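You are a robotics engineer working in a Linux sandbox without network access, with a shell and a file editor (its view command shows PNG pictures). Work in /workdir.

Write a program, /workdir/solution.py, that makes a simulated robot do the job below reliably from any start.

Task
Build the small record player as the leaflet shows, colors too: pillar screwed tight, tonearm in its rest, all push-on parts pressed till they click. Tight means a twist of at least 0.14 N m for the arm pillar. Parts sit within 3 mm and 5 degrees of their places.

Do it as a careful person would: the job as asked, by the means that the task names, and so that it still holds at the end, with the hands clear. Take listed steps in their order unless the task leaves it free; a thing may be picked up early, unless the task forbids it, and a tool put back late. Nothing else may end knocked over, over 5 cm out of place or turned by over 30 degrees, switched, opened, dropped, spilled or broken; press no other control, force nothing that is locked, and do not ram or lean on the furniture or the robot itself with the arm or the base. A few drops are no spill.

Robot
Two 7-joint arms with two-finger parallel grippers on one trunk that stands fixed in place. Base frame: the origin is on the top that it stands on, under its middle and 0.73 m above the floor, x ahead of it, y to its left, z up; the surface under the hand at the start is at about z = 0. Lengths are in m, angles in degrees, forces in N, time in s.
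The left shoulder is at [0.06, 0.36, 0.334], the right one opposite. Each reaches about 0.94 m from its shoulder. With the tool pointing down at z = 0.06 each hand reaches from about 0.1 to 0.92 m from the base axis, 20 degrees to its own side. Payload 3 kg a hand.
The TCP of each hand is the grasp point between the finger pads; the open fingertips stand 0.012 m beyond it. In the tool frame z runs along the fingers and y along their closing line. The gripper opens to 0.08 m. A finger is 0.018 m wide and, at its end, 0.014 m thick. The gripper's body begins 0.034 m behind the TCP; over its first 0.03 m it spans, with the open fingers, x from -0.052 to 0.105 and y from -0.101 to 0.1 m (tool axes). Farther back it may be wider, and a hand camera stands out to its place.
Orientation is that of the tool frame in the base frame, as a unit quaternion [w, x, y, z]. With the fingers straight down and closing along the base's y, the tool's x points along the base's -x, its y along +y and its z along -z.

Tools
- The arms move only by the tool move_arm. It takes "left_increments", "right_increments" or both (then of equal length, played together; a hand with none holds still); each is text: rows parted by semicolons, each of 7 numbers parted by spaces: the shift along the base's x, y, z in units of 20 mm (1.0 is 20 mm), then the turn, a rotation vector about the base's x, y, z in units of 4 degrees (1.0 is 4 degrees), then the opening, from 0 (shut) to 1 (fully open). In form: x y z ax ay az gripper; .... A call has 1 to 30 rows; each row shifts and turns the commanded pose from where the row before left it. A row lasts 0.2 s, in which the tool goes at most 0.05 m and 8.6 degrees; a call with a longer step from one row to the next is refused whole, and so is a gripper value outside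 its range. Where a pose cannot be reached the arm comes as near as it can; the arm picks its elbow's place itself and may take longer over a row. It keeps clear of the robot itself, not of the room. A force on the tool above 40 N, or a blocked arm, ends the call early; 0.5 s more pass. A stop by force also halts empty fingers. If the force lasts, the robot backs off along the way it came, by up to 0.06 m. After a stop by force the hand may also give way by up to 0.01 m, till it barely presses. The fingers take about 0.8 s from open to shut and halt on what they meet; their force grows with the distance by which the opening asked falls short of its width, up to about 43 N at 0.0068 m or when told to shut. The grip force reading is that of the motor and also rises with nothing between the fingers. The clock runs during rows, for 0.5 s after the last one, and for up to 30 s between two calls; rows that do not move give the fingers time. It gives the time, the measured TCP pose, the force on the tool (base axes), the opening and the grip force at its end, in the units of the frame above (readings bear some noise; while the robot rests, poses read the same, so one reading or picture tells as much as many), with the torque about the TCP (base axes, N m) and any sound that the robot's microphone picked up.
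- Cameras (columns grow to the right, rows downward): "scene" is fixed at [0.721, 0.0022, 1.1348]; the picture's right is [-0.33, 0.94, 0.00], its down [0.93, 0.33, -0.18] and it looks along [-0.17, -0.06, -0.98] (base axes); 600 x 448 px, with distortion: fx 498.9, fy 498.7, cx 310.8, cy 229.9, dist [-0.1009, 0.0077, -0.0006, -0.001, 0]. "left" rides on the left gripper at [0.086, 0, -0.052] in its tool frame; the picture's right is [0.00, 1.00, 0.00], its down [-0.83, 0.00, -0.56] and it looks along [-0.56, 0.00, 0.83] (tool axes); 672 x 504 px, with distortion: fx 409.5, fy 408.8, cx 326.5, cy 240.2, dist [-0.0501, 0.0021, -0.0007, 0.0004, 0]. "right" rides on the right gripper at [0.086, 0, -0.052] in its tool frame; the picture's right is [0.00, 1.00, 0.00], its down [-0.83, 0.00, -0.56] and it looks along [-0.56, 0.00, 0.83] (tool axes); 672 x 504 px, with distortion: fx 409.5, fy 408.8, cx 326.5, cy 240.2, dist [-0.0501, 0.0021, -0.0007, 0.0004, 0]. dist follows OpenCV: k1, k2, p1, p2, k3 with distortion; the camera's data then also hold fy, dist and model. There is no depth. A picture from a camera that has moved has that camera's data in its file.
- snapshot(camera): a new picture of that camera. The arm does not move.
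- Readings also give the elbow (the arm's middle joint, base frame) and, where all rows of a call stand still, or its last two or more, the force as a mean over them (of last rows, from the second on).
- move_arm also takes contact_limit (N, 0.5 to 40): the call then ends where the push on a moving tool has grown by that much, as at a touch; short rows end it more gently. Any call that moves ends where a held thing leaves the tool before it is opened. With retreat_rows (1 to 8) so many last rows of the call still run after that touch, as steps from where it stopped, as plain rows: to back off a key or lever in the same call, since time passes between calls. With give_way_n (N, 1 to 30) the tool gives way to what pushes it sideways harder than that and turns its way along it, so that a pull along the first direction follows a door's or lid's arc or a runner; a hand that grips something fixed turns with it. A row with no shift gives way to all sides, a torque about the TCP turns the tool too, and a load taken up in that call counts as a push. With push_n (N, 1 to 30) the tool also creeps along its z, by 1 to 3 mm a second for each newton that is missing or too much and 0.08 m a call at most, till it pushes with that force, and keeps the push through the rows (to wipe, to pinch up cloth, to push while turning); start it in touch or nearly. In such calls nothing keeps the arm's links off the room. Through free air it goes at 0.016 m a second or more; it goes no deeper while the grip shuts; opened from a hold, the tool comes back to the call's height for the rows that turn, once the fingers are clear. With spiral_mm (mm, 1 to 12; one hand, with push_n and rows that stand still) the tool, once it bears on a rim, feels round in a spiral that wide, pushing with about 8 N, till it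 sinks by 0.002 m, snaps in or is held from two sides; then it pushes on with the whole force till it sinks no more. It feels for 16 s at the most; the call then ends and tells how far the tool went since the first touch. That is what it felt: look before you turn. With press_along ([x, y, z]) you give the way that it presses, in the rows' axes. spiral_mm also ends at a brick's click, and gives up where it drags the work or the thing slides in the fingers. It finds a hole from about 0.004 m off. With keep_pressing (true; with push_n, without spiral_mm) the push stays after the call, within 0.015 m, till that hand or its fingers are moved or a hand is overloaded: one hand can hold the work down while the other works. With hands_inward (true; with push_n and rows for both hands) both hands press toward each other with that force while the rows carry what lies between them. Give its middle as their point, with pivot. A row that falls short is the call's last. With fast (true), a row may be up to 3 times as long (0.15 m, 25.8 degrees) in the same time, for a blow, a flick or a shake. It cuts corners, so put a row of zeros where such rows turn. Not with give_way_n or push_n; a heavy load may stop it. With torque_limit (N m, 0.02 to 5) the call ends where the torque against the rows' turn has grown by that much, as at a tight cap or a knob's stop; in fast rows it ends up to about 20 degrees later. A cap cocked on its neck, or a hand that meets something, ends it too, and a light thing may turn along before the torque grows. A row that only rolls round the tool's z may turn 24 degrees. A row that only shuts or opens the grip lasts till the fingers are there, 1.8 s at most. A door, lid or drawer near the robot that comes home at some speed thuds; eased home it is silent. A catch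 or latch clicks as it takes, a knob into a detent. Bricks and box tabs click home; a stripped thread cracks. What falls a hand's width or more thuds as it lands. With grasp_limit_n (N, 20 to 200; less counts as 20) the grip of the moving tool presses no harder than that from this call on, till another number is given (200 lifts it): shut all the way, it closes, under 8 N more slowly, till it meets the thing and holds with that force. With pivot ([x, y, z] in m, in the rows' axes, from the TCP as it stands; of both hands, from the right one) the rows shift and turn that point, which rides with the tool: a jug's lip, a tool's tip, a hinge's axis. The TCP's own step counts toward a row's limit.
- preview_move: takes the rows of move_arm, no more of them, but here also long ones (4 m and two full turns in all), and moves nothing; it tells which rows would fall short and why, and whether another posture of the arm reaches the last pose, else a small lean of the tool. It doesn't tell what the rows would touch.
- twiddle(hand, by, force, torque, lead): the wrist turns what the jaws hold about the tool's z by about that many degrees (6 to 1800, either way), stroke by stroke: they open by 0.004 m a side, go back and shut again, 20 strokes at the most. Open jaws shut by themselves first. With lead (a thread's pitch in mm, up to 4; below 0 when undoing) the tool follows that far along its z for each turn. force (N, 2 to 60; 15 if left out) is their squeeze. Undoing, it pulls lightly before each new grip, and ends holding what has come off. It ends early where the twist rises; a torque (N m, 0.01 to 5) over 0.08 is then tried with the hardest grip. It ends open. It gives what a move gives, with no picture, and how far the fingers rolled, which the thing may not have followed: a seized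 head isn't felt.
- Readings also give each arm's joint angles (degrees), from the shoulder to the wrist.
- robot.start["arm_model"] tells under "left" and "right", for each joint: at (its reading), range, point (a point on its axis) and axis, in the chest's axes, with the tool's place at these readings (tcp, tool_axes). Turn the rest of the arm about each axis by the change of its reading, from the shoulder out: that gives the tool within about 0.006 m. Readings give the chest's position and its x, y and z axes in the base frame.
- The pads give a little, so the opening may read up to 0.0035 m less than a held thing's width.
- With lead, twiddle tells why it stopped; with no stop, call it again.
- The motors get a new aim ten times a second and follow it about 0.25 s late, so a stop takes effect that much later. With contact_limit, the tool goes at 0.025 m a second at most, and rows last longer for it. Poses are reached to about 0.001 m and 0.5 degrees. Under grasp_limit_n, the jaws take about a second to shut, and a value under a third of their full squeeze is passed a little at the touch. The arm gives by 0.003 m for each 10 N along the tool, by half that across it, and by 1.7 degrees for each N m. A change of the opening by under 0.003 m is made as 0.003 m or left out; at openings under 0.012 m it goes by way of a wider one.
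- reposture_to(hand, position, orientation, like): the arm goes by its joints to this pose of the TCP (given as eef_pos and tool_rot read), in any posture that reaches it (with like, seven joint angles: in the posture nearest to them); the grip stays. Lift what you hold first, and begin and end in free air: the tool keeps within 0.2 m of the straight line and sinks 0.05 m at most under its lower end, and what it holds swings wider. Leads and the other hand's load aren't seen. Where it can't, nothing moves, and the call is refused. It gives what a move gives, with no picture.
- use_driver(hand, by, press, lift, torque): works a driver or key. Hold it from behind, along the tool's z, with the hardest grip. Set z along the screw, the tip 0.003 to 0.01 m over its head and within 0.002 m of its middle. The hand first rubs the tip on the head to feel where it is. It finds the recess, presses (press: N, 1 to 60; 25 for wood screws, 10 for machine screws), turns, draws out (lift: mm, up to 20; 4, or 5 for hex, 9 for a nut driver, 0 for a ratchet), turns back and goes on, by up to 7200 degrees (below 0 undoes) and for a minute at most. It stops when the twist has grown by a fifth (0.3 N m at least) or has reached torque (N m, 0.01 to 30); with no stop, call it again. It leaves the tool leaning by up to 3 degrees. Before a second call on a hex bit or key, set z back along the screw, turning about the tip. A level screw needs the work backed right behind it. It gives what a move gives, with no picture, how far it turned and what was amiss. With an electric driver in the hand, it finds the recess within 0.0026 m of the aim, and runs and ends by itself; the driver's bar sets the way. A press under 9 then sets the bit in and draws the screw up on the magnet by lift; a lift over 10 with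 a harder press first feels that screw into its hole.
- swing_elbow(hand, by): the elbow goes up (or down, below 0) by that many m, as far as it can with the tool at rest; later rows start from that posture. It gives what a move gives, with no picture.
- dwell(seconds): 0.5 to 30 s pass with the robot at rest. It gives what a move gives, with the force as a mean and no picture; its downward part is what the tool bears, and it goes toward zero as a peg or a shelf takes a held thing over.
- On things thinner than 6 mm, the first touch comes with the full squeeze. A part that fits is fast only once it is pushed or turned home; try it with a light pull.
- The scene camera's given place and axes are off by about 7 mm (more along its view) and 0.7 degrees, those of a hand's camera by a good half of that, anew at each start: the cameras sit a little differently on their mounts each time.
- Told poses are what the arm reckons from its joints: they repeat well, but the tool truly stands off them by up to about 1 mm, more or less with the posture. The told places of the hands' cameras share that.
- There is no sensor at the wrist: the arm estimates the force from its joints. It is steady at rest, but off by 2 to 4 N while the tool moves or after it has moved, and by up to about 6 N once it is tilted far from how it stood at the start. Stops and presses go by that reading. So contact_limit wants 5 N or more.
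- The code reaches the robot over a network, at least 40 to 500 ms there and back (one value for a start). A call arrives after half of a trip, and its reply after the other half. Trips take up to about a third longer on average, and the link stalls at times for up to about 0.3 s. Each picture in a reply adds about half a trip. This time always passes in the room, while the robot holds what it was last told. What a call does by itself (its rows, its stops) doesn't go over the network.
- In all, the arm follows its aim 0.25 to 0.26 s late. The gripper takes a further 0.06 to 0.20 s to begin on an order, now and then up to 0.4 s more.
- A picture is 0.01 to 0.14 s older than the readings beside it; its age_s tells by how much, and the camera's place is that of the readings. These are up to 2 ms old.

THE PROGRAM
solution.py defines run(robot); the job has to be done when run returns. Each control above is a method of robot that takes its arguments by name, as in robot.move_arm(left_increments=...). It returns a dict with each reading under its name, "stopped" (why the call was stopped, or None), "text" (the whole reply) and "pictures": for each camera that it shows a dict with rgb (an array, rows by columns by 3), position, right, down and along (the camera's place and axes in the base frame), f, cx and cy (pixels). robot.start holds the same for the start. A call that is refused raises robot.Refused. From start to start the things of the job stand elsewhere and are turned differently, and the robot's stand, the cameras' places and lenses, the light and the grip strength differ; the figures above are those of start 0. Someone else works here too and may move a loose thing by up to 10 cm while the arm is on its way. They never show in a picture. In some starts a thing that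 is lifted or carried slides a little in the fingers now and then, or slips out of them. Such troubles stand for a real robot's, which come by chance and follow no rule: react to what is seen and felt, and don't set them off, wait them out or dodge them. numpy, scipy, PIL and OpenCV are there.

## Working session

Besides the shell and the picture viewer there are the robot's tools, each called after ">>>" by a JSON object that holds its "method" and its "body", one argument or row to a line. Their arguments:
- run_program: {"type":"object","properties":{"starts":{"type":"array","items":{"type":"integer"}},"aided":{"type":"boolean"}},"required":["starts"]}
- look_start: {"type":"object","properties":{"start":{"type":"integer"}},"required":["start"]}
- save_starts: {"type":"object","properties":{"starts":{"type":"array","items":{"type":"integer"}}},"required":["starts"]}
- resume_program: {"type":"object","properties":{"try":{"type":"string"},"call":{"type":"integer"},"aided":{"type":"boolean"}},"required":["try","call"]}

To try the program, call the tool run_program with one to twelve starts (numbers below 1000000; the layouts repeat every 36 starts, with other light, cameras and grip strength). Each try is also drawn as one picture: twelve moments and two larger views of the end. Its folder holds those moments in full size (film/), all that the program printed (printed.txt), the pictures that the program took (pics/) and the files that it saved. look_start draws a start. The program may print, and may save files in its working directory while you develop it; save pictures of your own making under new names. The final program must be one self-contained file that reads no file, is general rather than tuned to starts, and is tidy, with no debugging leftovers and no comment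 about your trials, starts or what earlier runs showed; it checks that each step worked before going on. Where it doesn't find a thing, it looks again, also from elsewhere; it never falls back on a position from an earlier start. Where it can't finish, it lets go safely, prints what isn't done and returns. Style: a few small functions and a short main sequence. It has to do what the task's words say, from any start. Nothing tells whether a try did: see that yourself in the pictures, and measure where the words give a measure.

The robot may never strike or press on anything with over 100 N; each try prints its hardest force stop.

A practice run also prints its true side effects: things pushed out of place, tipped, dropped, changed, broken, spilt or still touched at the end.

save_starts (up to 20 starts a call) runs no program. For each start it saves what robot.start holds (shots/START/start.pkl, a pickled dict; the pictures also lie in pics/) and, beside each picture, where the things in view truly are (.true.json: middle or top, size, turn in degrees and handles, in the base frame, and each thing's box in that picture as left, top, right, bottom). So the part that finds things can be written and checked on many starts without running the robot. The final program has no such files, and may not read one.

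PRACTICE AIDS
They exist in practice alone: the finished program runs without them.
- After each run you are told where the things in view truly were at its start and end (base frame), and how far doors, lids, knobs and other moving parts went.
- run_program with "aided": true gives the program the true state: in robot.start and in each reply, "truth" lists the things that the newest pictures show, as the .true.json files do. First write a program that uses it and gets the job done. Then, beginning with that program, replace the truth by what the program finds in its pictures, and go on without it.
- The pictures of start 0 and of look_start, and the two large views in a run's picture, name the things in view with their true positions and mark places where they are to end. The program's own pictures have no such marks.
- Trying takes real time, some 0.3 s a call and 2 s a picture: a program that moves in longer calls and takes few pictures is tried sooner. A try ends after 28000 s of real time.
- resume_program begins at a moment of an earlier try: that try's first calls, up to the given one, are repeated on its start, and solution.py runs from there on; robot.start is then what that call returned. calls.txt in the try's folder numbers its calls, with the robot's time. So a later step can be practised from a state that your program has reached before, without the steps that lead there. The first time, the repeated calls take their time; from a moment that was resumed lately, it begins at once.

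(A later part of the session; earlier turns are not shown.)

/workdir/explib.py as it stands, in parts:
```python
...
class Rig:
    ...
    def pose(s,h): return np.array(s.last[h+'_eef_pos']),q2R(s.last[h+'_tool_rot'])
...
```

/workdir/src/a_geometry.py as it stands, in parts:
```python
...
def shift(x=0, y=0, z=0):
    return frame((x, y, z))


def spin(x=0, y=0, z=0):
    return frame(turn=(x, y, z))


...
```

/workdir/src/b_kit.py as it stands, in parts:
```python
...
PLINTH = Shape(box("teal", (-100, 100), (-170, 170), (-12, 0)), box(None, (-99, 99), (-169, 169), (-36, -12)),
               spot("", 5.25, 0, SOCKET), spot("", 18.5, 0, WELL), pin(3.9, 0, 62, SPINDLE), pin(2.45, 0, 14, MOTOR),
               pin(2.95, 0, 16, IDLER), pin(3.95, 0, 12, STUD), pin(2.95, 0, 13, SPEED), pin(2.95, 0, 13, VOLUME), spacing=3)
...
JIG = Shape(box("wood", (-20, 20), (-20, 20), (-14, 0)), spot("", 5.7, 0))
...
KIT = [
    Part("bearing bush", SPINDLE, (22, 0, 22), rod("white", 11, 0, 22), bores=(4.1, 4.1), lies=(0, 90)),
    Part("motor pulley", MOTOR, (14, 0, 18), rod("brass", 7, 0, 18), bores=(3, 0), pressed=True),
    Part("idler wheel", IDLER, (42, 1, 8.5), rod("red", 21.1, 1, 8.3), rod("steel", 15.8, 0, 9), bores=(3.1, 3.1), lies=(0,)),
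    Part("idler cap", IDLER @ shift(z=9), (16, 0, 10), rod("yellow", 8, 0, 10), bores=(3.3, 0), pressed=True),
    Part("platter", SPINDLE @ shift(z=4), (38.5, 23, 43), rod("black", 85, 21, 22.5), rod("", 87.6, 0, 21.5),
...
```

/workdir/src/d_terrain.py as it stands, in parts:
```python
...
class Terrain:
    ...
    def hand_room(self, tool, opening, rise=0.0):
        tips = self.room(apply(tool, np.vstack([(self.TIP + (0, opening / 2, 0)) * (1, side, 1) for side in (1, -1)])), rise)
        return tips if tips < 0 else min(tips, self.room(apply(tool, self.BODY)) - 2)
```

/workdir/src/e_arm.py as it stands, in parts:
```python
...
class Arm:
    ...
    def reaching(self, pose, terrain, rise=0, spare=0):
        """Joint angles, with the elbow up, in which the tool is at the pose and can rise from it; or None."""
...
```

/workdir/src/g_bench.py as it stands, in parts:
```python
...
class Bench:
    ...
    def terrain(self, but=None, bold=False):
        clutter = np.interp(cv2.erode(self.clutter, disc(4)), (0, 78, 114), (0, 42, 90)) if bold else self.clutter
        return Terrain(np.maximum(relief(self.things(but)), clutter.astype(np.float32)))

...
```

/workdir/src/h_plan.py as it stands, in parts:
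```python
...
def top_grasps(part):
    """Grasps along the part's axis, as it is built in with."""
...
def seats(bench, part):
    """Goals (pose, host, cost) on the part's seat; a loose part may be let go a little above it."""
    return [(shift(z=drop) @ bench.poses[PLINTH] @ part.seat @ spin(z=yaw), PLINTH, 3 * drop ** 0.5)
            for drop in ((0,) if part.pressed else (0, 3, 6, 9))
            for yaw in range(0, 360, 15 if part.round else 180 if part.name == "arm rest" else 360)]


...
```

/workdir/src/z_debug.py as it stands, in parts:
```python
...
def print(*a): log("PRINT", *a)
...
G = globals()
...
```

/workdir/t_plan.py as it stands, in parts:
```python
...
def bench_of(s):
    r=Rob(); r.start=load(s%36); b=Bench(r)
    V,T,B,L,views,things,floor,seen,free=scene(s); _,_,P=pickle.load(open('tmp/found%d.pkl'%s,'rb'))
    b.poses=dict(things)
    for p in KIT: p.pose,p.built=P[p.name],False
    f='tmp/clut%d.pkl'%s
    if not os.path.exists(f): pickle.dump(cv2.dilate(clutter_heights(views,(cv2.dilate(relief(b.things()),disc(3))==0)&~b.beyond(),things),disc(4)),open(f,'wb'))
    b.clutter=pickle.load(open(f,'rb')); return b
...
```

```bash
cd /workdir && cat src/g_bench.py src/h_plan.py
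```

```text
# ---------------------------------------------------------------- the work place

class Bench:
    """The two arms and what is known of the table."""

    def __init__(self, robot):
        self.arms = [Arm(robot, name) for name in ("left", "right")]
        self.poses, self.clutter = {}, np.full(GRID.shape[:2], 110, np.float32)

    def things(self, but=None):
        return [*self.poses.items(), *((part.shape, part.pose) for part in KIT if part.pose is not None and part is not but)]

    def terrain(self, but=None, bold=False):
        clutter = np.interp(cv2.erode(self.clutter, disc(4)), (0, 78, 114), (0, 42, 90)) if bold else self.clutter
        return Terrain(np.maximum(relief(self.things(but)), clutter.astype(np.float32)))

    def park(self, arm):
        pose = aim((330, 620 * arm.side, 350))
        if norm(arm.tool - pose) > 20:
            arm.travel(pose, self.terrain())

    def other(self, arm):
        return self.arms[1 - self.arms.index(arm)]

    def use(self, arm):
        """Gets the other arm out of this one's way."""
        self.park(self.other(arm))
        return arm

    def place(self, shape, pose):
        self.poses[shape] = pose
        for part in KIT:
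            part.pose = self.poses[PLINTH] @ part.seat if part.built else part.pose

    def refit(self, shape, views, held, but=None):
        """Updates the pose of the plinth or the jig from close pictures."""
        others = [thing for thing in self.things(but) if thing[0] is not shape] + held
        pose = refine(shape, self.poses[shape], views, others, (2, 2, 0.01, 0.01, 0.01, 1), (10, 6, 3, 2, 1.5, 1.2))
        if edge_fit(shape, pose, views, others)[0] < 0.25:
            raise Trouble("the plinth or the jig is not where it was")
        self.place(shape, pose)

    def overview(self, x, y):
        """A picture of each hand from high up."""
        for arm in self.arms:
            arm.grip = 80
            arm.travel(aim((x, y * arm.side, 420), 0, 30), self.terrain())
        return [arm.look() for arm in self.arms]

    def tours(self, centre):
        """Pictures of the middle and both ends of the board from all sides."""
        views, terrain = [], self.terrain()
        for arm in self.arms[::-1]:
            views += self.use(arm).tour(centre, terrain, (0, 22, 0, 22)) + arm.tour(centre + (0, 330 * arm.side, 10), terrain)
        return views

    def fitted_plinth(self, pose, views, lenses=()):
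        """The best (fit, pose) of the plinth near a rough pose."""
        built = [(part.shape, pose @ part.seat) for part in KIT if part.built]
        for windows in ((12, 8, 5, 3, 2), (3, 2, 1.5, 1), (1.5, 1)):
            pose = refine(PLINTH, pose, views, built, (10, 10, 0.3, 0.01, 0.01, 2), windows, lenses)
        return edge_fit(PLINTH, pose, views, built)[0], pose

    def balance(self, views):
        """Learns each camera's colour cast from the board."""
        points = apply(self.poses[PLINTH], BOARD.skin[BOARD.skin[:, 1, 2] > 0.9, 0])
        for arm in self.arms:
            tones = np.vstack([view.tones_at(points[view.shows(points, self.things()[:1])]) for view in views if view.lens is arm.lens])
            arm.lens.cast = np.r_[np.median(tones[:, :2], 0) - (0.16, -0.18), np.percentile(tones[:, 2], 70)]

    def first_survey(self):
        """Finds the plinth, the board and the jig that go with it, the leaflet and the parts, and gets to know the cameras."""
        for x, y in ((430, 260), (500, 200), (380, 330)):
            views = self.overview(x, y)
            clear, plinth = rough_plinth(views)
            if clear > 0.25:
                break
        else:
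            raise Trouble("the plinth is not to be seen")
        self.place(PLINTH, plinth)
        self.balance(views)
        _, self.poses[LEAFLET] = rectangle(overhead(views, 0)["white"], ((-40, -210), (0, 210)), ((-40, -240), (25, 240)), range(-24, 25, 2))
        views += self.tours(np.r_[plinth[:2, 3], 220])
        _, plinth = self.fitted_plinth(plinth, views, [arm.lens for arm in self.arms])
        self.poses.update({PLINTH: plinth, BOARD: plinth, JIG: plinth @ shift(-119, 319, -22)})
        self.balance(views)
        self.take_stock(views)

    def survey(self):
        """Looks the whole table over again, from somewhere else than before."""
        views = self.overview(430, 260) + self.tours(np.r_[self.poses[BOARD][:2, 3] + RANDOM.uniform(-45, 45, 2), 220])
        poses = self.poses[PLINTH], rough_plinth(views, cover(BOARD, self.poses[BOARD]))[1]
        self.place(PLINTH, max((self.fitted_plinth(pose, views) for pose in poses), key=first)[1])
        self.take_stock(views)

    def take_stock(self, views):
        """Finds the loose parts that are not clearly where they were, and what else stands about."""
        earlier = {part: (merit(part, part.pose, best_views(views, part.centre, ()), self.things(part)), part.pose)
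                   for part in KIT if part.pose is not None and not part.built}
        for part, (fit, pose) in earlier.items():
            part.pose = pose if fit > 1 else None
        self.search(KIT, views, 0.6, earlier)
        unknown = (cv2.dilate(relief(self.things()), disc(3)) == 0) & ~self.beyond()
        self.clutter = cv2.dilate(clutter_heights(views, unknown, list(self.poses.items())), disc(4))

    def beyond(self):
        """The cells past the front edge of the board, which is also that of the table."""
        return GRID[..., 0] > self.poses[BOARD][0, 3] + 203

    def floor(self, but=None):
        heights = relief([thing for thing in self.things(but) if thing[0] is not LEAFLET])
        for hole, radius in ((self.poses[JIG], 4), (self.poses[PLINTH] @ SOCKET, 4), (self.poses[PLINTH] @ WELL, 17)):
            heights[(norm(GRID - hole[:2, 3], axis=-1) < radius) & (heights < hole[2, 3] + 1)] -= 13
        return footing(heights)

    def search(self, parts, views, least, earlier):
        """Looks for these parts all over the pictures."""
        things, floor = self.things(), self.floor()
        seen = overhead(views, floor[..., 1] + 14, things)
        taken = relief([(part.shape, part.pose) for part in KIT if part.pose is not None]) > 0
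        seen["board"] = np.maximum(seen["board"], (self.beyond() | taken) * (1 - seen["wood"]))
        near = (np.abs(GRID - self.poses[BOARD][:2, 3] + (35, 0)) < (275, 640)).all(-1)
        allowed = near & (cv2.dilate(relief([(LEAFLET, self.poses[LEAFLET])]), disc(4)) == 0)
        identify(parts, views, things, floor, seen, allowed, least, earlier)


# ---------------------------------------------------------------- choosing a grasp

Grasp = collections.namedtuple("Grasp", "tool width worth")
Plan = collections.namedtuple("Plan", "arm grasp opening goal host")
TIPS = [(7, 0, 12), (-7, 0, 12), (9.4, 0, 9.5), (-9.4, 0, 9.5)]


def hold_length(tool, low, high):
    """How much of the part's axis, between two heights, lies between the pads of a tool given in the part's frame."""
    x, _, z = apply(inv(tool), np.arange(low + 0.25, high, 0.5)[:, None] * UP).T
    return 0.5 * ((np.abs(x) < 8.5) & (z > -6) & (z < 11)).sum()


def fits_hand(part, tool, width):
    """Whether the part keeps off the palm, and nothing wider than that meets the pads."""
    x, y, z = apply(inv(tool), part.shape.corners).T
    return z.min() > -31 and not ((np.abs(x) < 11.5) & (z < 13) & (np.abs(y) > width / 2 + 0.6)).any()


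def ease(terrain, tool, width):
    """What the room round the open hand and its lean are worth."""
    room = terrain.hand_room(tool, width + 7) if tool[2, 2] < -0.15 else -2
    return 2 * np.log2(1 + room) - max(0, 125 - tilt_of(tool)) / 6 if room >= 0 else -np.inf


def top_grasps(part):
    """Grasps along the part's axis, as it is built in with."""
    width, low, high = part.waist
    tools = [shift(aside, 0, tip + 12) @ DOWN for tip in np.arange(low + 1.9, high - 5, 1.5)
             for aside in ((0,) if part.top > 50 or not part.round else (0, -3.5, 3.5))]
    return [Grasp(spin(z=yaw) @ tool, width, hold_length(tool, low, high) / 2 - abs(tool[0, 3]) * 1.5)
            for tool in tools if fits_hand(part, tool, width) for yaw in range(0, 360, 15 if part.round else 180)]


def side_grasps(part, terrain, girth, tilt):
    """For each way the fingers can come at a girth, the best grasp with which the part can be set down at that tilt."""
    (width, low, high), rise, grasps = girth, part.pose[2, :3], []
    level = np.degrees(np.arctan2(rise[1], rise[0]))
    yaws = range(0, 360, 15) if abs(rise[2]) > 0.7 else [side + roll for side in (0, 180) for roll in (-26, -17, -8, 0, 8, 17, 26)]
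    for slant in (slant for slant in range(-180, 180, 6) if abs(abs(slant) - tilt) < 80):
        turn = spin(y=-tilt if slant > 0 else tilt)
        ground = apply(turn, part.shape.corners)[:, 2].min() if tilt else low
        tools = [shift(aside, 0, height) @ DOWN @ spin(y=slant) @ shift(z=-3)
                 for aside in range(-8, 9, 2) for height in np.linspace(low - 5, high + 6, 20)]
        held = [(min(hold_length(tool, low, high), 14) / 2 + 0.05 * (tool[2, 3] - abs(tool[0, 3])) - 4 * (width < 10), tool) for tool in tools
                if apply(turn @ tool, TIPS)[:, 2].min() > ground + 1.6 and hold_length(tool, low, high) >= min(5, (high - low) * 0.35)
                and fits_hand(part, tool, width)]
        for yaw in yaws if held else ():
            turned = [Grasp(spin(z=level + yaw) @ tool, width, worth) for worth, tool in held[::1 + len(held) // 40]]
            grasps.append(max(turned, key=lambda grasp: grasp.worth + ease(terrain, part.pose @ grasp.tool, width)))
    return grasps


def pinches(part):
    """Grasps from above that close across a solid of the part from any side, even though the part may turn in them."""
    axis = part.pose[:2, 2 if 45 < tilt_of(part.pose) < 135 else 0]
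    centres = apply(part.pose, [corners.mean(0) for _, corners in part.shape.solids if np.ptp(corners[:, 2]) > 3])
    for centre, yaw, lean, aside, rise in itertools.product(centres, range(0, 360, 15), (-20, 0, 20), (-5, 0, 5), (6, 8.5)):
        tool = inv(part.pose) @ aim(centre, yaw + np.degrees(np.arctan2(axis[1], axis[0])), lean) @ shift(aside, 0, -rise)
        x, y, z = apply(inv(tool), part.shape.points).T
        x, y, clear = x[(np.abs(x) < 9.4) & (z < 11)], y[(np.abs(x) < 9.4) & (z < 11)], z.min() > -31
        if clear and len(y) > 20 and np.ptp(y) < 66:
            skew = abs(x[y > y.max() - 0.7].mean() - x[y < y.min() + 0.7].mean())
            yield Grasp(tool @ shift(y=(y.max() + y.min()) / 2), np.ptp(y), 3 - skew - abs(aside) / 3 - np.ptp(y) / 7 - rise / 3)


def free_spots(bench, part):
    """Level places, clear of pins, holes and other things, where the part can be set down."""
    edge = part.waist[0] / 2 + 12
    rim = [(x * (100 - edge), y, 0) for x in (-1, 1) for y in range(-135, 136, 45)]
    rim += [(x, y * (170 - edge), 0) for x in (-45, 0, 45) for y in (-1, 1)]
    spots = [*apply(bench.poses[PLINTH], [spot for spot in rim if norm(spot - WELL[:3, 3]) > 25 + edge]),
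             *apply(bench.poses[BOARD], [(x, y, -36) for x in (-70, -20, 30, 80, 130) for y in (-350, -300, -250, 250, 300, 350)])]
    heights = relief(bench.things(part))
    around = np.vstack([BALL * radius for radius in np.arange(0, part.shape.reach + 14, 2)])
    return [spot for spot in spots if heights[cells(spot + around)].max() < spot[2] + 2 and norm(spot - part.centre) > 30]


def seats(bench, part):
    """Goals (pose, host, cost) on the part's seat; a loose part may be let go a little above it."""
    return [(shift(z=drop) @ bench.poses[PLINTH] @ part.seat @ spin(z=yaw), PLINTH, 3 * drop ** 0.5)
            for drop in ((0,) if part.pressed else (0, 3, 6, 9))
            for yaw in range(0, 360, 15 if part.round else 180 if part.name == "arm rest" else 360)]


def beds(bench, part, tilt, spots, terrain, grasp):
    """Goals where the part stands or lies at that tilt; where it lies, best with room for a hand to lean far over its top."""
    if part.name == "arm rest" and tilt == 0:
        return [(bench.poses[JIG] @ shift(z=-12) @ spin(z=yaw), JIG, 0) for yaw in range(0, 360, 10)]
    turn = spin(y=tilt) @ spin(z=-np.degrees(np.arctan2(grasp.tool[1, 2], grasp.tool[0, 2]))) @ shift(*-part.shape.middle)
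    turn = shift(z=-apply(turn, part.shape.corners)[:, 2].min()) @ turn
    return [(shift(*spot) @ spin(z=yaw) @ turn, None, 15 * (tilt == 90 and terrain.room(apply(aim(spot + UP * 8, yaw, 64), terrain.BODY)) < 8))
            for spot in RANDOM.permutation(spots)[:16] for yaw in range(0, 360, 30)]


def best_plan(bench, part, grasps, goals_of, terrain, whim):
    """The best plan that an arm can carry out, with so much of chance in the choice; or None."""
    known, plans = {}, []

    def once(tool, what, find):
        key = (tool[:3] * (50, 50, 50, 2)).round().astype(int).tobytes(), what
        known[key] = known[key] if key in known else find()
        return known[key]

    def reached(arm, tool):
        return once(tool, arm, lambda: arm.reaching(tool, terrain, 80, 4) is not None)

    def best_for(grasp, start):
        arms, ranked = [arm for arm in bench.arms if reached(arm, start)], []
        for goal, host, cost in goals_of(grasp) if arms else ():
            end = goal @ grasp.tool
            value = once(end, grasp.width, lambda: ease(terrain, end, grasp.width) + RANDOM.normal(0, whim)) - cost
            value -= norm(end[:2, 3] - start[:2, 3]) / 150 + norm(end[:3, :3] - start[:3, :3]) / 3
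            ranked += [(value - norm([start[:3, 3], end[:3, 3]] - arm.anchors[0], axis=1).sum() / 150, Plan(arm, grasp, 0, goal, host))
                       for arm in arms if value > -np.inf]
        return next((pair for pair in sorted(ranked, key=first, reverse=True)[:40] if reached(pair[1].arm, pair[1].goal @ grasp.tool)), None)

    takings = [(grasp.worth + ease(terrain, part.pose @ grasp.tool, grasp.width) + RANDOM.normal(0, whim), grasp) for grasp in grasps]
    for taking, grasp in sorted((pair for pair in takings if pair[0] > -np.inf), key=first, reverse=True)[:250]:
        found = best_for(grasp, part.pose @ grasp.tool) if len(plans) < 40 else None
        plans += [(taking + found[0], found[1])] if found else []
    if plans:
        plan = max(plans, key=first)[1]
        spare = min(terrain.hand_room(part.pose @ plan.grasp.tool, plan.grasp.width + 7), 8)
        return plan._replace(opening=min(plan.grasp.width + 7 + spare, 80))


def plan_to_move(bench, part, terrain, whim):
    """How to stand the part up or, failing that, to lay it down where it is easier to take."""
    spots, now = free_spots(bench, part), round(tilt_of(levelled(part, part.pose)))
    for tilt in (tilt for tilt in part.lies if tilt <= now):
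        grasps = [grasp for girth in part.girths for grasp in side_grasps(part, terrain, girth, tilt)]
        grasps += pinches(part) if tilt == now else []
        plan = best_plan(bench, part, grasps, lambda grasp: beds(bench, part, tilt, spots, terrain, grasp), terrain, whim)
        if plan:
            return plan


def plan_for(bench, part, whim=0, seating=True):
    """How to build the part in or else to move it; if need be, closer to things whose size is only roughly known."""
    goals, grasps = seats(bench, part), top_grasps(part) if seating and tilt_of(part.pose) < 40 else []
    for terrain in (bench.terrain(part), bench.terrain(part, bold=True)):
        plan = best_plan(bench, part, grasps, lambda grasp: goals, terrain, whim) or plan_to_move(bench, part, terrain, whim)
        if plan:
            return plan
```

```bash
cd /workdir && cat src/i_skills.py src/z_debug.py; cat lg; cat t_plan.py
```

```text
# ---------------------------------------------------------------- handling a part

def look_around(bench, part, arm):
    """Close pictures of the part from all sides, with the other arm's help if this one does not get there."""
    place, views = np.r_[apply(part.pose, part.shape.middle)[:2], apply(part.pose, part.shape.corners)[:, 2].max() + 45], []
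    for arm in (arm, bench.other(arm)):
        views += bench.use(arm).tour(place, bench.terrain()) if len(views) < 3 else []
    return views


def locate(bench, part, setbacks):
    """Takes the part's pose from close pictures, and searches them all over if it is not where it was."""
    views = look_around(bench, part, bench.arms[int(part.centre[1] < 0)])
    part.fit, part.pose = examine(part, part.centre, views, bench.things(part), bench.floor(part), part.pose)
    if part.fit < max(0.68, (0.72 if "black" in part.shape.colours else 0.9) - 0.03 * setbacks):
        part.pose = None
        bench.search([part], views, 0.95, {})
        raise Trouble("the %s is not where it was" % part.name)


def seen_in_hand(part, held, view):
    """The part's pose in the tool's frame, as the hand's camera shows it."""
    pose = refine(part.shape, view.tool @ held, [view], (), (3, 0.1, 3, 0.1, 8, 2), (12, 8, 5, 3, 2, 1.5), axes=view.tool[:3, :3])
    pose = inv(view.tool) @ pose
    return pose @ spin(z=-turn_of(inv(held) @ pose)[2] * part.round)


def slide(part, seen, view):
    """By how many mm the part has moved across the line of sight since it was seen so in the hand."""
    before, now = (apply(pose, part.shape.corners) - MOUNT[:3, 3] for pose in (seen, seen_in_hand(part, seen, view)))
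    return (norm(unit(now) - unit(before), axis=1) * norm(before, axis=1)).mean()


def pick(bench, part, plan):
    """Grips the part, and returns its pose in the tool's frame."""
    arm, tool = bench.use(plan.arm), part.pose @ plan.grasp.tool
    before = tool @ shift(z=-min(20, 60 * abs(tool[2, 1])))
    arm.grip = plan.opening
    arm.travel(before, bench.terrain(), 35)
    view, things = arm.look(), bench.things(part)
    if view.shows(apply(part.pose, part.shape.corners), things).mean() > 0.5 and merit(part, part.pose, [view], things) < 0.3:
        raise Trouble("the %s has moved" % part.name)
    arm.move(shift(z=8) @ before, before, tool, wait=1, pace=4, contact_limit=9)
    if arm.off(tool) > 4:
        raise Trouble("the hand met something on its way to the %s" % part.name)
    arm.move(grip=0, wait=1)
    if abs(arm.opening + 1 - plan.grasp.width) > 3:
        raise Trouble("the fingers did not get the %s" % part.name)
    miss = inv(arm.tool) @ tool
    return shift(y=-miss[1, 3]) @ miss @ inv(plan.grasp.tool)


def hover(bench, arm, tool):
    """Carries what the hand holds to a little above the goal and all that is under it."""
    terrain, load = bench.terrain(), apply(tool, arm.load)
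    arm.travel(tool, terrain, max(0, (terrain.levels[cells(load)][:, 2] - load[:, 2]).max()) + 12)


def gap(arm, tool):
    return arm.tool[2, 3] - tool[2, 3]


def lower(arm, tool, feel=np.inf):
    """Comes straight down on the goal until it is there or touches; feels for the way in if it touches so far too early."""
    arm.move(shift(z=gap(arm, tool)) @ tool, wait=1)
    arm.move(tool, pace=2.5, wait=1, contact_limit=7)
    if gap(arm, tool) > feel:
        arm.move(wait=10, push_n=10, spiral_mm=4, press_along=[0, 0, -1])


def press(arm, tool, needs_click):
    """Presses harder and harder, until the tool is down or the part has clicked."""
    for force in (16, 26, 35):
        if not arm.clicks and (needs_click or gap(arm, tool) > 2):
            arm.move(shift(z=-gap(arm, tool) - force / 3 - 2) @ arm.tool, pace=0.8, contact_limit=force)


def screw_tight(arm):
    for _ in range(4):
        arm.read(arm.robot.twiddle(hand=arm.name, by=1800, force=15, torque=0.22, lead=2.5))
        if "rose to the torque" in arm.reply["text"]:
            return True
    return False


def insert(arm, part, tool):
    """Feels the held part into its seat, and presses or screws it home."""
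    arm.clicks, screwed = 0, part.name == "arm pillar"
    lower(arm, tool, 11 if screwed else 3.5)
    if not screwed and gap(arm, tool) < 8:
        press(arm, tool, part.pressed)
    if gap(arm, tool) > (11.5 if screwed else 4) and not arm.clicks:
        raise Trouble("the %s did not go onto its seat" % part.name)
    part.clicked = screw_tight(arm) if screwed else arm.clicks > 0


def release(arm, opening):
    arm.move(grip=opening, wait=1)
    arm.load = arm.load[:0]
    arm.move(shift(z=35) @ arm.tool, pace=10)


def deliver(bench, part, plan, held):
    """Takes the held part to the goal of the plan; returns its pose there."""
    arm, goal = plan.arm, plan.goal
    seen = seen_in_hand(part, held, arm.look())
    hover(bench, arm, goal @ inv(held))
    view = arm.look()
    if arm.opening < plan.grasp.width - 6 or slide(part, seen, view) > (2.5 if plan.host else 6):
        raise Trouble("the %s slid in the fingers" % part.name)
    if plan.host:
        place = inv(bench.poses[plan.host]) @ goal
        bench.refit(plan.host, [view], [(part.shape, view.tool @ held)])
        goal = bench.poses[plan.host] @ place
    if plan.host is PLINTH:
        insert(arm, part, goal @ inv(held))
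    else:
        lower(arm, goal @ inv(held), 5 if plan.host else np.inf)
    return goal


def carry(bench, part, plan):
    """Moves the part as planned; puts it back if that goes wrong while it is still in the hand."""
    arm, held, pose = plan.arm, pick(bench, part, plan), part.pose
    arm.load, part.pose, part.clicked = apply(held, part.shape.corners), None, False
    try:
        part.pose = deliver(bench, part, plan, held)
    except Trouble:
        arm.move(wait=3)
        if arm.opening > max(2, plan.grasp.width - 8):
            hover(bench, arm, pose @ inv(held))
            lower(arm, pose @ inv(held))
            release(arm, plan.grasp.width + 7)
            part.pose = pose
        raise
    release(arm, plan.grasp.width + 7)


def seat_error(bench, part, arm):
    """The part's pose from its seat, as close pictures show it."""
    views = look_around(bench, part, arm)
    bench.refit(PLINTH, views, [(part.shape, part.pose)], part)
    things, seat = bench.things(part), bench.poses[PLINTH] @ part.seat
    poses = [refine(part.shape, shift(z=rise) @ seat, views, things, (0.5, 0.5, 2, 1, 1, 3)) for rise in range(0, 16, 3)]
    part.fit, part.pose = max(((merit(part, pose, views, things), pose) for pose in poses), key=first)
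    if part.fit < 0.55:
        raise Trouble("the %s is not on its seat" % part.name)
    return inv(seat) @ part.pose


def urge(bench, part, plan):
    """Screws the pillar on further, or presses on the top of any other part with the fingertips."""
    arm, seat, screwed = plan.arm, bench.poses[PLINTH] @ part.seat, part.name == "arm pillar"
    height = plan.grasp.tool[2, 3] if screwed else max(part.top, part.waist[2]) + 12
    tool = shift(*part.pose[:3, 3] + UP * height) @ frame(turn=turn_of(plan.goal @ plan.grasp.tool))
    arm.grip, arm.clicks = plan.grasp.width + 9 if screwed else 9 if part.name == "arm rest" else 2.5 * part.bores[1], 0
    bench.use(arm).travel(tool, bench.terrain(), 20)
    lower(arm, tool)
    if screwed:
        part.clicked = screw_tight(arm)
    else:
        press(arm, shift(z=seat[2, 3] - part.pose[2, 3]) @ tool, part.pressed)
        part.clicked |= arm.clicks > 0
    arm.move(shift(z=35) @ arm.tool, pace=10)


def settle(bench, part, plan):
    """Makes sure that the part is home."""
    for urged in range(3):
        error = seat_error(bench, part, plan.arm)
        home = norm(error[:3, 3]) < 2.3 and norm(turn_of(error)[:2 if part.round else 3]) < 4
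        if home and (part.clicked or urged == 2 or not part.pressed):
            part.built, part.pose = True, bench.poses[PLINTH] @ part.seat
            return
        if urged < 2:
            urge(bench, part, plan)
    raise Trouble("the %s does not go home" % part.name)


def make_room(bench, part):
    """Moves a loose part that lies next to this one."""
    others = [other for other in KIT if other is not part and other.pose is not None and not other.built]
    for distance, other in sorted(((norm(other.centre - part.centre) - other.shape.reach, other) for other in others), key=first):
        if distance < 90 and plan_for(bench, other, seating=False):
            locate(bench, other, 0)
            plan = plan_for(bench, other, 1, seating=False)
            return carry(bench, other, plan) if plan else None
    raise Trouble("there is no way to take the %s" % part.name)


def advance(bench, part, setbacks):
    """Takes the next step towards building the part in."""
    locate(bench, part, setbacks)
    plan = plan_for(bench, part, min(setbacks, 2.5))
    if plan is None:
        return make_room(bench, part)
    if not (part.clicked and plan.host is PLINTH and norm((part.pose - plan.goal)[:3, 3]) < 3):
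        carry(bench, part, plan)
    if plan.host is PLINTH:
        settle(bench, part, plan)


def let_go(bench):
    """Sets down what a hand still holds, and lifts the hands off the table."""
    for arm in bench.arms:
        if len(arm.load) and arm.opening > 2:
            lower(arm, shift(z=-apply(arm.tool, arm.load)[:, 2].min()) @ arm.tool)
        if arm.grip == 0 or arm.tool[2, 3] < 100:
            release(arm, max(arm.grip, min(arm.opening + 7, 80)))


def build(bench, part):
    """Builds one part in, with a new look over the table when it is lost or things keep going wrong."""
    setbacks, unchecked = 0, 0
    for _ in range(16):
        try:
            if part.pose is None or unchecked > 2:
                unchecked = 0
                bench.survey()
            if part.pose is None:
                raise Trouble("the %s is not to be seen" % part.name)
            advance(bench, part, setbacks)
        except Trouble as trouble:
            print("Trying again:", trouble)
            setbacks, unchecked = setbacks + 1, unchecked + 1
            let_go(bench)
        if part.built:
            return
    raise Trouble("the %s could not be built in" % part.name)


def run(robot):
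    bench = Bench(robot)
    try:
        bench.first_survey()
        for part in KIT:
            build(bench, part)
        for arm in bench.arms:
            bench.park(arm)
    except (Trouble, robot.Refused) as trouble:
        let_go(bench)
        print("Stopped:", trouble)
        print("Not done:", ", ".join(part.name for part in KIT if not part.built) or "moving the hands aside")


# ================================================================ dev only
import pickle, time, traceback, functools
np.set_printoptions(suppress=True, precision=1, linewidth=200)
LOG = open("log.txt", "w"); T0 = time.time(); STATE = dict(pic=0, call=0, truth=[], bench=None)
_print = print
def log(*a): _print(*a, file=LOG, flush=True)
def print(*a): log("PRINT", *a)
def pz(P): return "None" if P is None else "%s t%.0f y%.0f" % (P[:3, 3], tilt_of(P), np.degrees(np.arctan2(P[1, 0], P[0, 0])))
def dz(P): return "%s%s" % (P[:3, 3], turn_of(P))
ALIAS = {'platter': 'player platter', 'tonearm': 'kit tonearm', 'speaker': 'speaker unit', 'grille': 'speaker grille', 'orange knob': 'ribbed knob', 'white knob': 'ribbed knob'}
def vs_truth(part, pose):
    if pose is None: return ""
    c = apply(pose, part.shape.middle); L = [t for t in STATE["truth"] if t["name"] == ALIAS.get(part.name, part.name)]
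    if not L: return ""
    t = min(L, key=lambda t: norm(np.array(t["centre"]) * 1000 - c))
    return "TRUE d%s t%s y%s" % (np.array(t["centre"]) * 1000 - c, t["tilt"], t["yaw"])
class Spy:
    def __init__(self, robot): self.robot, self.start, self.Refused = robot, robot.start, robot.Refused
    def __getattr__(self, name):
        def call(**kw):
            STATE["call"] += 1
            try: r = getattr(self.robot, name)(**kw)
            except Exception as e:
                log("   REFUSED", name, str(kw)[:300], str(e)[:300]); raise
            if r.get("truth"): STATE["truth"] = r["truth"]["things"] if isinstance(r["truth"], dict) else r["truth"]
            if name == "snapshot":
                STATE["pic"] += 1; return r
            hand = kw.get("hand") or ("left" if "left_increments" in kw else "right")
            skip = ("time_s", "chest", "left_", "right_", "left joints", "right joints", "stops so far")
            extra = " / ".join(l[:230] for l in r["text"].split("\n") if l and not l.startswith(skip))
            opts = {k: v for k, v in kw.items() if k not in ("hand", "position", "orientation", "like") and not k.endswith("increments")}
            if opts or extra or r["stopped"] or r[hand + "_finger_force"] > 30 and not STATE.get("held"):
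                log("   #%d %s %s %s p%s w%.1f F%s Tz%.2f %s" % (STATE["call"], hand[0], name[:4], opts or "", np.array(r[hand + "_eef_pos"]) * 1000, r[hand + "_gripper_width"] * 1000,
                    np.array(r[hand + "_wrist_force"]), r[hand + "_wrist_torque"][2], extra))
            STATE["held"] = r[hand + "_finger_force"] > 30
            return r
        return call
def snap(tag, **more):
    b = STATE["bench"]; names = {PLINTH: "PLINTH", BOARD: "BOARD", JIG: "JIG", LEAFLET: "LEAFLET"}
    pickle.dump(dict(more, poses={names[k]: v for k, v in b.poses.items()}, parts={p.name: (p.pose, p.built) for p in KIT}, clutter=b.clutter.astype(np.uint8),
                     lens={a.name: (a.lens.error, a.lens.cast) for a in b.arms}, pic=STATE["pic"], truth=STATE["truth"]), open("s%04d_%s.pkl" % (STATE["call"], tag), "wb"))
def watch(owner, name, show):
    get, put = (owner.__getitem__, owner.__setitem__) if isinstance(owner, dict) else (functools.partial(getattr, owner), functools.partial(setattr, owner))
    f = get(name)
    def g(*a, **k):
        t = time.process_time(); r = f(*a, **k); m = show(r, *a, **k)
        if m: log("%s %s (%.0fs)" % (name, m, time.process_time() - t))
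        return r
    put(name, g)
def _look(v, arm):
    v.number = STATE["call"]
    pickle.dump(dict(v.picture, rgb=cv2.imencode(".png", v.picture["rgb"])[1], opening=v.opening, hand=arm.name, truth=STATE["truth"]), open("v%04d.pkl" % STATE["call"], "wb"))
def _survey(r, b, *a):
    snap("survey"); return "#%d plinth %s missing %s weak %s" % (STATE["call"], pz(b.poses[PLINTH]), [p.name for p in KIT if p.pose is None],
                                                       ["%s %.2f" % (p.name, p.fit) for p in KIT if p.pose is not None and not p.built and p.fit < 0.9])
def _plan(p, b, part, *a, **k):
    snap("plan", part=part.name)
    if p is None: return "NONE"
    a, e, ter = part.pose @ p.grasp.tool, p.goal @ p.grasp.tool, b.terrain(part)
    return "%s %s lean %.0f>%.0f room %d,%d worth %.1f grasp %s goal %s" % (p.arm.name, "FINAL" if p.host is PLINTH else "step", 180 - tilt_of(a), 180 - tilt_of(e),
        ter.hand_room(a, p.grasp.width + 7), ter.hand_room(e, p.grasp.width + 7), p.grasp.worth, p.grasp.tool[:3, 3], pz(p.goal))
G = globals()
watch(Bench, "__init__", lambda r, b, *a: STATE.update(bench=b))
watch(Arm, "look", _look)
watch(Bench, "survey", _survey)
watch(Bench, "first_survey", _survey)
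watch(Bench, "fitted_plinth", lambda r, *a: "%.2f %s" % (r[0], pz(r[1])))
watch(Arm, "tour", lambda r, *a: str([v.number for v in r]))
watch(G, "locate", lambda r, b, p, *a: "fit %.2f %s %s" % (p.fit, pz(p.pose), vs_truth(p, p.pose)))
watch(G, "plan_for", _plan)
watch(G, "seen_in_hand", lambda r, p, h, v: "v%d change %s%s fit %.2f %s" % (v.number, (r - h)[:3, 3], turn_of(r @ inv(h)), merit(p, v.tool @ r, [v], ()), vs_truth(p, v.tool @ h)))
watch(G, "slide", lambda r, *a: "%.2f" % r)
watch(G, "seat_error", lambda r, b, p, *a: "fit %.2f %s %s" % (p.fit, dz(r), vs_truth(p, b.poses[PLINTH] @ p.seat)))
_refit, _build, _insert, _run, _merit = Bench.refit, build, insert, run, merit
def refit(b, shape, views, *a, **k):
    old = b.poses[shape]; _refit(b, shape, views, *a, **k); log("refit", len(views), dz(inv(old) @ b.poses[shape]))
Bench.refit = refit
NEEDS = {"idler cap": ["idler wheel"], "record weight": ["platter"], "tonearm": ["arm pillar", "arm rest"], "counterweight": ["tonearm"], "pivot cap": ["tonearm"], "grille": ["speaker"]}
def build(b, part):
    if any(p.name in NEEDS.get(part.name, ()) and not p.built for p in KIT): return False
    log("==== %s #%d wall %.0f" % (part.name, STATE["call"], time.time() - T0))
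    try: return _build(b, part)
    except Trouble as t: log("FAILED", t)
def insert(arm, part, tool, *a):
    log("insert to", tool[:3, 3]); r = _insert(arm, part, tool, *a); log("inserted: off", (arm.tool - tool)[:3, 3], "clicks", arm.clicks, part.clicked); return r
def run(robot):
    try: _run(Spy(robot))
    except Exception: log(traceback.format_exc()); _print("CRASH")
    log("END wall %.0f cpu %.0f calls %d" % (time.time() - T0, time.process_time(), STATE["call"]))
    if not all(p.built for p in KIT): _print("not built:", [p.name for p in KIT if not p.built])
#!/bin/bash
# lg RUN_start [section regex]: condensed log
f=$(ls -d /workdir/runs/$1* | head -1)/log.txt
awk -v pat="$2" '/^====/{on=($0~pat)} (pat==""||on)' $f | grep -v -E "^tour" | sed -E 's/; the commanded pose.*//; s/ \((left|right) hand\)//; s/the force on the tool changed by as much as was asked/CONTACT/; s/the (left|right) tool went since the first touch/went/; s/, .press_along.: \[0, 0, -1\]//; s/contact_limit/cl/; s/ +/ /g; s/\[ /[/g; s/ \]/]/g; s/ \([0-9]s\)//; s/stopped in row/row/' | cut -c1-${W:-260}
from sv import *
class Rob: pass
def bench_of(s):
    r=Rob(); r.start=load(s%36); b=Bench(r)
    V,T,B,L,views,things,floor,seen,free=scene(s); _,_,P=pickle.load(open('tmp/found%d.pkl'%s,'rb'))
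    b.poses=dict(things)
    for p in KIT: p.pose,p.built=P[p.name],False
    f='tmp/clut%d.pkl'%s
    if not os.path.exists(f): pickle.dump(cv2.dilate(clutter_heights(views,(cv2.dilate(relief(b.things()),disc(3))==0)&~b.beyond(),things),disc(4)),open(f,'wb'))
    b.clutter=pickle.load(open(f,'rb')); return b
def one(s):
    b=bench_of(s); msg=''; T0=time.time()
    for p in KIT:
        if p.pose is None: msg+=' [%s unseen]'%p.name; continue
        steps=[]; t0=time.time(); tl=tilt(p.pose)
        for k in range(5):
            plan=plan_for(b,p)
            if plan is None: steps.append('NONE'); break
            ter=b.terrain(p); a,e=p.pose@plan.grasp.tool,plan.goal@plan.grasp.tool
            steps.append('%s%s%d>%d r%d,%d w%.0f'%(plan.arm.name[0],'=' if plan.host is PLINTH else '|' if plan.goal[2,2]>.9 else '_' if plan.goal[2,2]>-.9 else 'v',180-tilt(a),180-tilt(e),ter.hand_room(a,plan.grasp.width+7),ter.hand_room(e,plan.grasp.width+7),plan.grasp.worth))
            if plan.host is PLINTH: break
            p.pose=plan.goal
        if len(steps)>1 or 'NONE' in steps or ' r0' in steps[0] or VERB: msg+=' [%s %d: %s]'%(p.name.split()[-1],tl,' '.join(steps if VERB or ' r0' in steps[-1] or steps[-1][1]!='=' else steps[:-1]))
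        p.built=True; p.pose=b.poses[PLINTH]@p.seat
    print(s,'%.0fs'%(time.time()-T0),msg,flush=True)
VERB=len(sys.argv)==2
if __name__=='__main__':
    from multiprocessing import Pool
    with Pool(2) as p: p.map(one,[int(a) for a in sys.argv[1:]] or STARTS,1)
```

```bash
cd /workdir && export OMP_NUM_THREADS=1 OPENBLAS_NUM_THREADS=1 && ls tmp/found*.pkl | wc -l && (timeout 570 python t_plan.py $(seq 36 53) 2>&1 | cut -c1-260)
```

```text
35
36 36s  [pulley 90: r|14>77 r2,2 w3] [cap 0: r|18>18 r0,22 w4] [rest 89: l_11>12 r4,8 w-1 l|36>53 r0,12 w7] [pillar 89: r|36>54 r22,22 w5]
37 43s  [pulley 162: r_9>78 r0,2 w3 l|12>77 r22,6 w7] [platter 4: r|26>30 r22,22 w9] [rest 109: l_7>18 r4,8 w8 l|48>42 r12,6 w7] [pillar 89: r|20>77 r2,0 w4]
39 28s  [pulley 89: r|11>77 r0,6 w7] [rest 87: r_19>17 r14,22 w-2 l|36>53 r14,12 w8] [pillar 89: l|20>77 r0,22 w5]
38 41s  [pulley 89: r|11>77 r2,6 w7] [rest 89: l_0>0 r4,22 w-3 l|42>48 r12,22 w7] [pillar 90: l|14>77 r2,0 w8] [speaker 62: l_39>40 r12,22 w6 l|23>42 r22,22 w6]
41 27s  [pulley 89: r|14>77 r22,0 w3] [rest 90: r|19>72 r0,0 w5] [pillar 90: l|29>65 r6,22 w5] [speaker 61: l|25>35 r22,22 w6]
40 50s  [pulley 90: r|18>71 r12,6 w6] [cap 164: rv15>0 r-4,6 w3 r_24>65 r4,12 w1 r_6>6 r22,22 w5 r|65>24 r6,22 w2] [rest 89: l|47>41 r2,2 w5] [pillar 89: l|41>48 r12,12 w8]
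42 41s  [pulley 89: r|47>42 r6,12 w4] [rest 89: l|29>60 r12,12 w7] [pillar 89: l|29>59 r12,22 w8] [grille 11: l|20>29 r12,22 w8]
43 42s  [pulley 90: r_6>6 r22,14 w7 r|53>36 r14,22 w5] [rest 90: l_9>6 r6,12 w6 l|42>48 r12,22 w7] [pillar 90: l|50>42 r6,22 w5]
44 49s  [pulley 89: r_19>0 r0,12 w-5 r|54>36 r12,22 w5] [rest 89: l_9>5 r4,12 w-1 l|42>47 r12,22 w7 l|41>41 r22,22 w7 l|41>41 r22,22 w7 l|41>41 r22,22 w7] [pillar 89: l|29>65 r12,22 w5]
45 32s  [pulley 89: r_24>24 r12,12 w5 r|54>36 r22,22 w5] [rest 89: l|47>42 r2,2 w7] [pillar 90: l|12>77 r2,6 w8]
47 29s  [pulley 89: l|53>36 r2,22 w5] [rest 90: l_12>12 r12,12 w8 l|48>42 r8,6 w7] [pillar 89: l|36>54 r2,14 w8]
46 43s  [pulley 90: r|25>65 r6,12 w3] [rest 90: l_19>20 r4,12 w-5 l|48>41 r12,6 w7 l|36>36 r22,22 w7 l|36>36 r22,22 w7 l|36>36 r22,22 w7] [pillar 89: l|36>54 r6,22 w5]
49 31s  [pulley 71: r_25>6 r-4,22 w5 r|48>42 r14,12 w5] [rest 90: l|48>41 r2,6 w7] [pillar 89: l|41>48 r12,12 w8] [knob 90: l|14>77 r14,6 w7]
48 44s  [bush 20: r|21>42 r12,22 w8] [pulley 89: r_14>11 r2,22 w4 r|36>54 r22,22 w5] [rest 87: r_19>16 r2,22 w-6 l|54>35 r12,12 w7] [pillar 90: l|30>60 r12,12 w8] [speaker 0: l|42>41 r12,22 w5]
50 34s  [bush 21: r|26>48 r12,22 w8] [pulley 90: r|12>77 r12,6 w7] [rest 90: l_20>17 r4,14 w-7 l|53>35 r8,12 w7] [pillar 89: l|44>48 r2,12 w4]
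51 48s  [pulley 89: l|11>77 r0,6 w7] [rest 89: l|23>65 r12,6 w9 l|41>41 r22,22 w8 l|41>41 r22,22 w8 l|41>41 r22,22 w8 l|41>41 r22,22 w8] [pillar 89: l_5>6 r12,12 w8 l|36>54 r12,22 w8]
52 41s  [pulley 89: r_12>11 r8,22 w7 r|48>42 r22,12 w5] [rest 90: l|30>59 r6,12 w7] [pillar 90: l|42>48 r6,6 w8] [tonearm 0: l|12>12 r14,22 w7]
53 34s  [pulley 89: r|11>77 r22,6 w7] [rest 90: l_0>0 r12,22 w-3 l|48>41 r6,22 w5] [pillar 90: l|48>42 r6,22 w6]
```

```bash
cd /workdir && export OMP_NUM_THREADS=1 OPENBLAS_NUM_THREADS=1 && (timeout 570 python t_plan.py $(seq 54 66) $(seq 68 71) 2>&1 | cut -c1-260)
```

```text
55 25s  [pulley 90: r|12>77 r12,6 w7] [rest 70: l|23>47 r6,22 w5] [pillar 89: l|36>54 r22,22 w5] [tonearm 0: l=0>0 r0,8 w2]
54 34s  [pulley 89: r_0>0 r4,12 w-5 r|41>48 r12,22 w5] [rest 90: l|48>42 r2,2 w7] [pillar 89: l|23>66 r2,6 w5] [counterweight 90: l_9>6 r4,22 w6 l|48>42 r22,8 w4]
56 22s  [pulley 89: r|11>77 r0,6 w7] [rest 89: l|23>66 r0,6 w5] [pillar 90: l|30>59 r12,22 w8]
57 35s  [pulley 89: r|41>48 r2,2 w4] [rest 74: l|15>59 r6,12 w7] [pillar 90: l|14>77 r2,22 w5] [tonearm 0: r|12>11 r2,22 w6] [speaker 28: l|25>54 r6,12 w4]
58 30s  [pulley 90: r|12>77 r0,2 w3] [rest 90: l|24>65 r22,2 w8] [pillar 90: l|30>59 r12,22 w8] [tonearm 0: l|5>6 r12,22 w7] [cap 0: r|30>29 r6,22 w6]
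59 28s  [pulley 89: r|11>77 r14,6 w7] [rest 90: l|24>66 r12,2 w8] [pillar 89: l|25>66 r6,2 w5] [grille 12: l|14>24 r22,22 w8]
61 19s  [pulley 89: r|29>59 r6,22 w5] [rest 89: l|24>65 r6,2 w5] [pillar 90: l|42>48 r2,4 w8]
60 40s  [pulley 89: r_14>11 r-2,22 w4 r|41>48 r12,22 w5] [rest 90: l|48>41 r6,6 w5] [pillar 89: l|30>59 r2,22 w6] [grille 11: l|15>24 r12,22 w8]
62 44s  [pulley 90: r_19>0 r-2,14 w-3 r|54>36 r22,22 w3] [rest 89: l_5>5 r14,4 w-1 l|54>35 r8,12 w7] [pillar 90: r|44>48 r6,22 w5]
63 44s  [pulley 90: r_11>11 r4,22 w7 r|30>59 r22,22 w5] [cap 36: r|20>54 r8,12 w3] [rest 90: l_19>20 r4,14 w-4 l|42>47 r0,22 w5] [pillar 90: l|24>66 r2,6 w5] [tonearm 0: l|11>11 r22,22 w5]
64 41s  [pulley 76: r_32>18 r0,22 w4 r|48>42 r14,12 w5] [rest 89: l|23>65 r12,6 w9 l|35>35 r22,22 w5 l|35>35 r22,22 w5 l|35>35 r22,22 w5 l|35>35 r22,22 w5] [pillar 89: r|36>54 r6,22 w3]
65 56s  [pulley 90: r_0>0 r22,22 w7 r|36>54 r22,22 w5] [cap 41: r|18>59 r0,12 w2] [rest 72: l|19>53 r8,12 w7 l|35>35 r22,22 w7 l|35>35 r22,22 w7 l|35>35 r22,22 w7 l|35>35 r22,22 w7] [pillar 89: l_9>6 r12,8 w7 l|36>54 r12,22 w8]
66 27s  [pulley 89: r|17>71 r2,12 w6] [rest 87: l_8>6 r0,14 w5 l|54>36 r12,12 w7] [pillar 89: l|36>54 r2,22 w5]
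68 29s  [pulley 89: r|11>77 r0,2 w3] [rest 86: r_0>3 r12,22 w-5 l|48>41 r8,4 w8] [pillar 89: l|25>65 r12,12 w8]
69 30s  [pulley 89: r|11>77 r2,12 w4] [rest 87: l_11>6 r4,12 w8 l|30>60 r12,6 w8] [pillar 89: l|24>71 r6,22 w5] [counterweight 0: l=0>0 r0,8 w4]
70 42s  [pulley 89: r|48>42 r2,12 w4] [platter 0: r|30>29 r22,22 w9] [weight 17: r|18>35 r12,22 w7] [rest 90: l_23>24 r12,14 w8 l|42>48 r12,12 w7] [pillar 90: r|25>65 r12,12 w7]
71 32s  [pulley 57: r|28>30 r4,22 w4] [rest 90: l|24>65 r2,6 w5] [pillar 89: l|41>48 r6,12 w8] [grille 0: l|29>29 r12,22 w8]
```

```bash
cd /workdir && export OMP_NUM_THREADS=1 OPENBLAS_NUM_THREADS=1 && cat > t1.py <<'E'
from t_plan import *
for s in (44,46,51):
    b=bench_of(s)
    for p in KIT[:6]: p.built=True; p.pose=b.poses[PLINTH]@p.seat
    p=KIT[6]
    for yaw in (0,40,90,130):
        p.pose=b.poses[JIG]@shift(z=-12)@spin(z=yaw)
        ter=b.terrain(p); G=top_grasps(p)
        g=G[len(G)//2]
        print(s,yaw,len(G),[(ter.hand_room(p.pose@g.tool,26),b.arms[0].reaching(p.pose@g.tool,ter,80,4) is not None) for g in G[-2:]],[(ter.hand_room(q@g.tool,26),b.arms[0].reaching(q@g.tool,ter,80,4) is not None,b.arms[0].reaching(q@g.tool,ter,0,0)) for q,_,_ in seats(b,p)])
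E
python t1.py
```

```text
44 0 16 [(np.int64(22), False), (np.int64(22), False)] [(np.int64(6), True, array([ 28.92,  22.19,  -0.83, 129.26,   0.7 ,  28.54,  27.54])), (np.int64(6), True, array([  27.35,   22.19,    0.66,  129.27,   -0.48,   28.53, -151.61]))]
44 40 16 [(np.int64(22), False), (np.int64(22), False)] [(np.int64(6), True, array([ 28.92,  22.19,  -0.83, 129.26,   0.7 ,  28.54,  27.54])), (np.int64(6), True, array([  27.35,   22.19,    0.66,  129.27,   -0.48,   28.53, -151.61]))]
44 90 16 [(np.int64(22), False), (np.int64(22), False)] [(np.int64(6), True, array([ 28.92,  22.19,  -0.83, 129.26,   0.7 ,  28.54,  27.54])), (np.int64(6), True, array([  27.35,   22.19,    0.66,  129.27,   -0.48,   28.53, -151.61]))]
44 130 16 [(np.int64(22), False), (np.int64(22), False)] [(np.int64(6), True, array([ 28.92,  22.19,  -0.83, 129.26,   0.7 ,  28.54,  27.54])), (np.int64(6), True, array([  27.35,   22.19,    0.66,  129.27,   -0.48,   28.53, -151.61]))]
46 0 16 [(np.int64(22), False), (np.int64(22), False)] [(np.int64(6), True, array([ 28.97,  22.11,  -0.84, 129.4 ,   0.64,  28.47,  27.69])), (np.int64(6), True, array([  27.39,   22.11,    0.64,  129.41,   -0.54,   28.46, -151.48]))]
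46 40 16 [(np.int64(22), False), (np.int64(22), False)] [(np.int64(6), True, array([ 28.97,  22.11,  -0.84, 129.4 ,   0.64,  28.47,  27.69])), (np.int64(6), True, array([  27.39,   22.11,    0.64,  129.41,   -0.54,   28.46, -151.48]))]
46 90 16 [(np.int64(22), False), (np.int64(22), False)] [(np.int64(6), True, array([ 28.97,  22.11,  -0.84, 129.4 ,   0.64,  28.47,  27.69])), (np.int64(6), True, array([  27.39,   22.11,    0.64,  129.41,   -0.54,   28.46, -151.48]))]
46 130 16 [(np.int64(22), False), (np.int64(22), False)] [(np.int64(6), True, array([ 28.97,  22.11,  -0.84, 129.4 ,   0.64,  28.47,  27.69])), (np.int64(6), True, array([  27.39,   22.11,    0.64,  129.41,   -0.54,   28.46, -151.48]))]
51 0 16 [(np.int64(22), False), (np.int64(22), False)] [(np.int64(6), True, array([ 29.06,  22.14,  -0.84, 129.29,   0.66,  28.56,  27.81])), (np.int64(6), True, array([  27.48,   22.14,    0.64,  129.28,   -0.51,   28.56, -151.37]))]
51 40 16 [(np.int64(22), False), (np.int64(22), False)] [(np.int64(6), True, array([ 29.06,  22.14,  -0.84, 129.29,   0.66,  28.56,  27.81])), (np.int64(6), True, array([  27.48,   22.14,    0.64,  129.28,   -0.51,   28.56, -151.37]))]
51 90 16 [(np.int64(22), False), (np.int64(22), False)] [(np.int64(6), True, array([ 29.06,  22.14,  -0.84, 129.29,   0.66,  28.56,  27.81])), (np.int64(6), True, array([  27.48,   22.14,    0.64,  129.28,   -0.51,   28.56, -151.37]))]
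51 130 16 [(np.int64(22), False), (np.int64(22), False)] [(np.int64(6), True, array([ 29.06,  22.14,  -0.84, 129.29,   0.66,  28.56,  27.81])), (np.int64(6), True, array([  27.48,   22.14,    0.64,  129.28,   -0.51,   28.56, -151.37]))]
```

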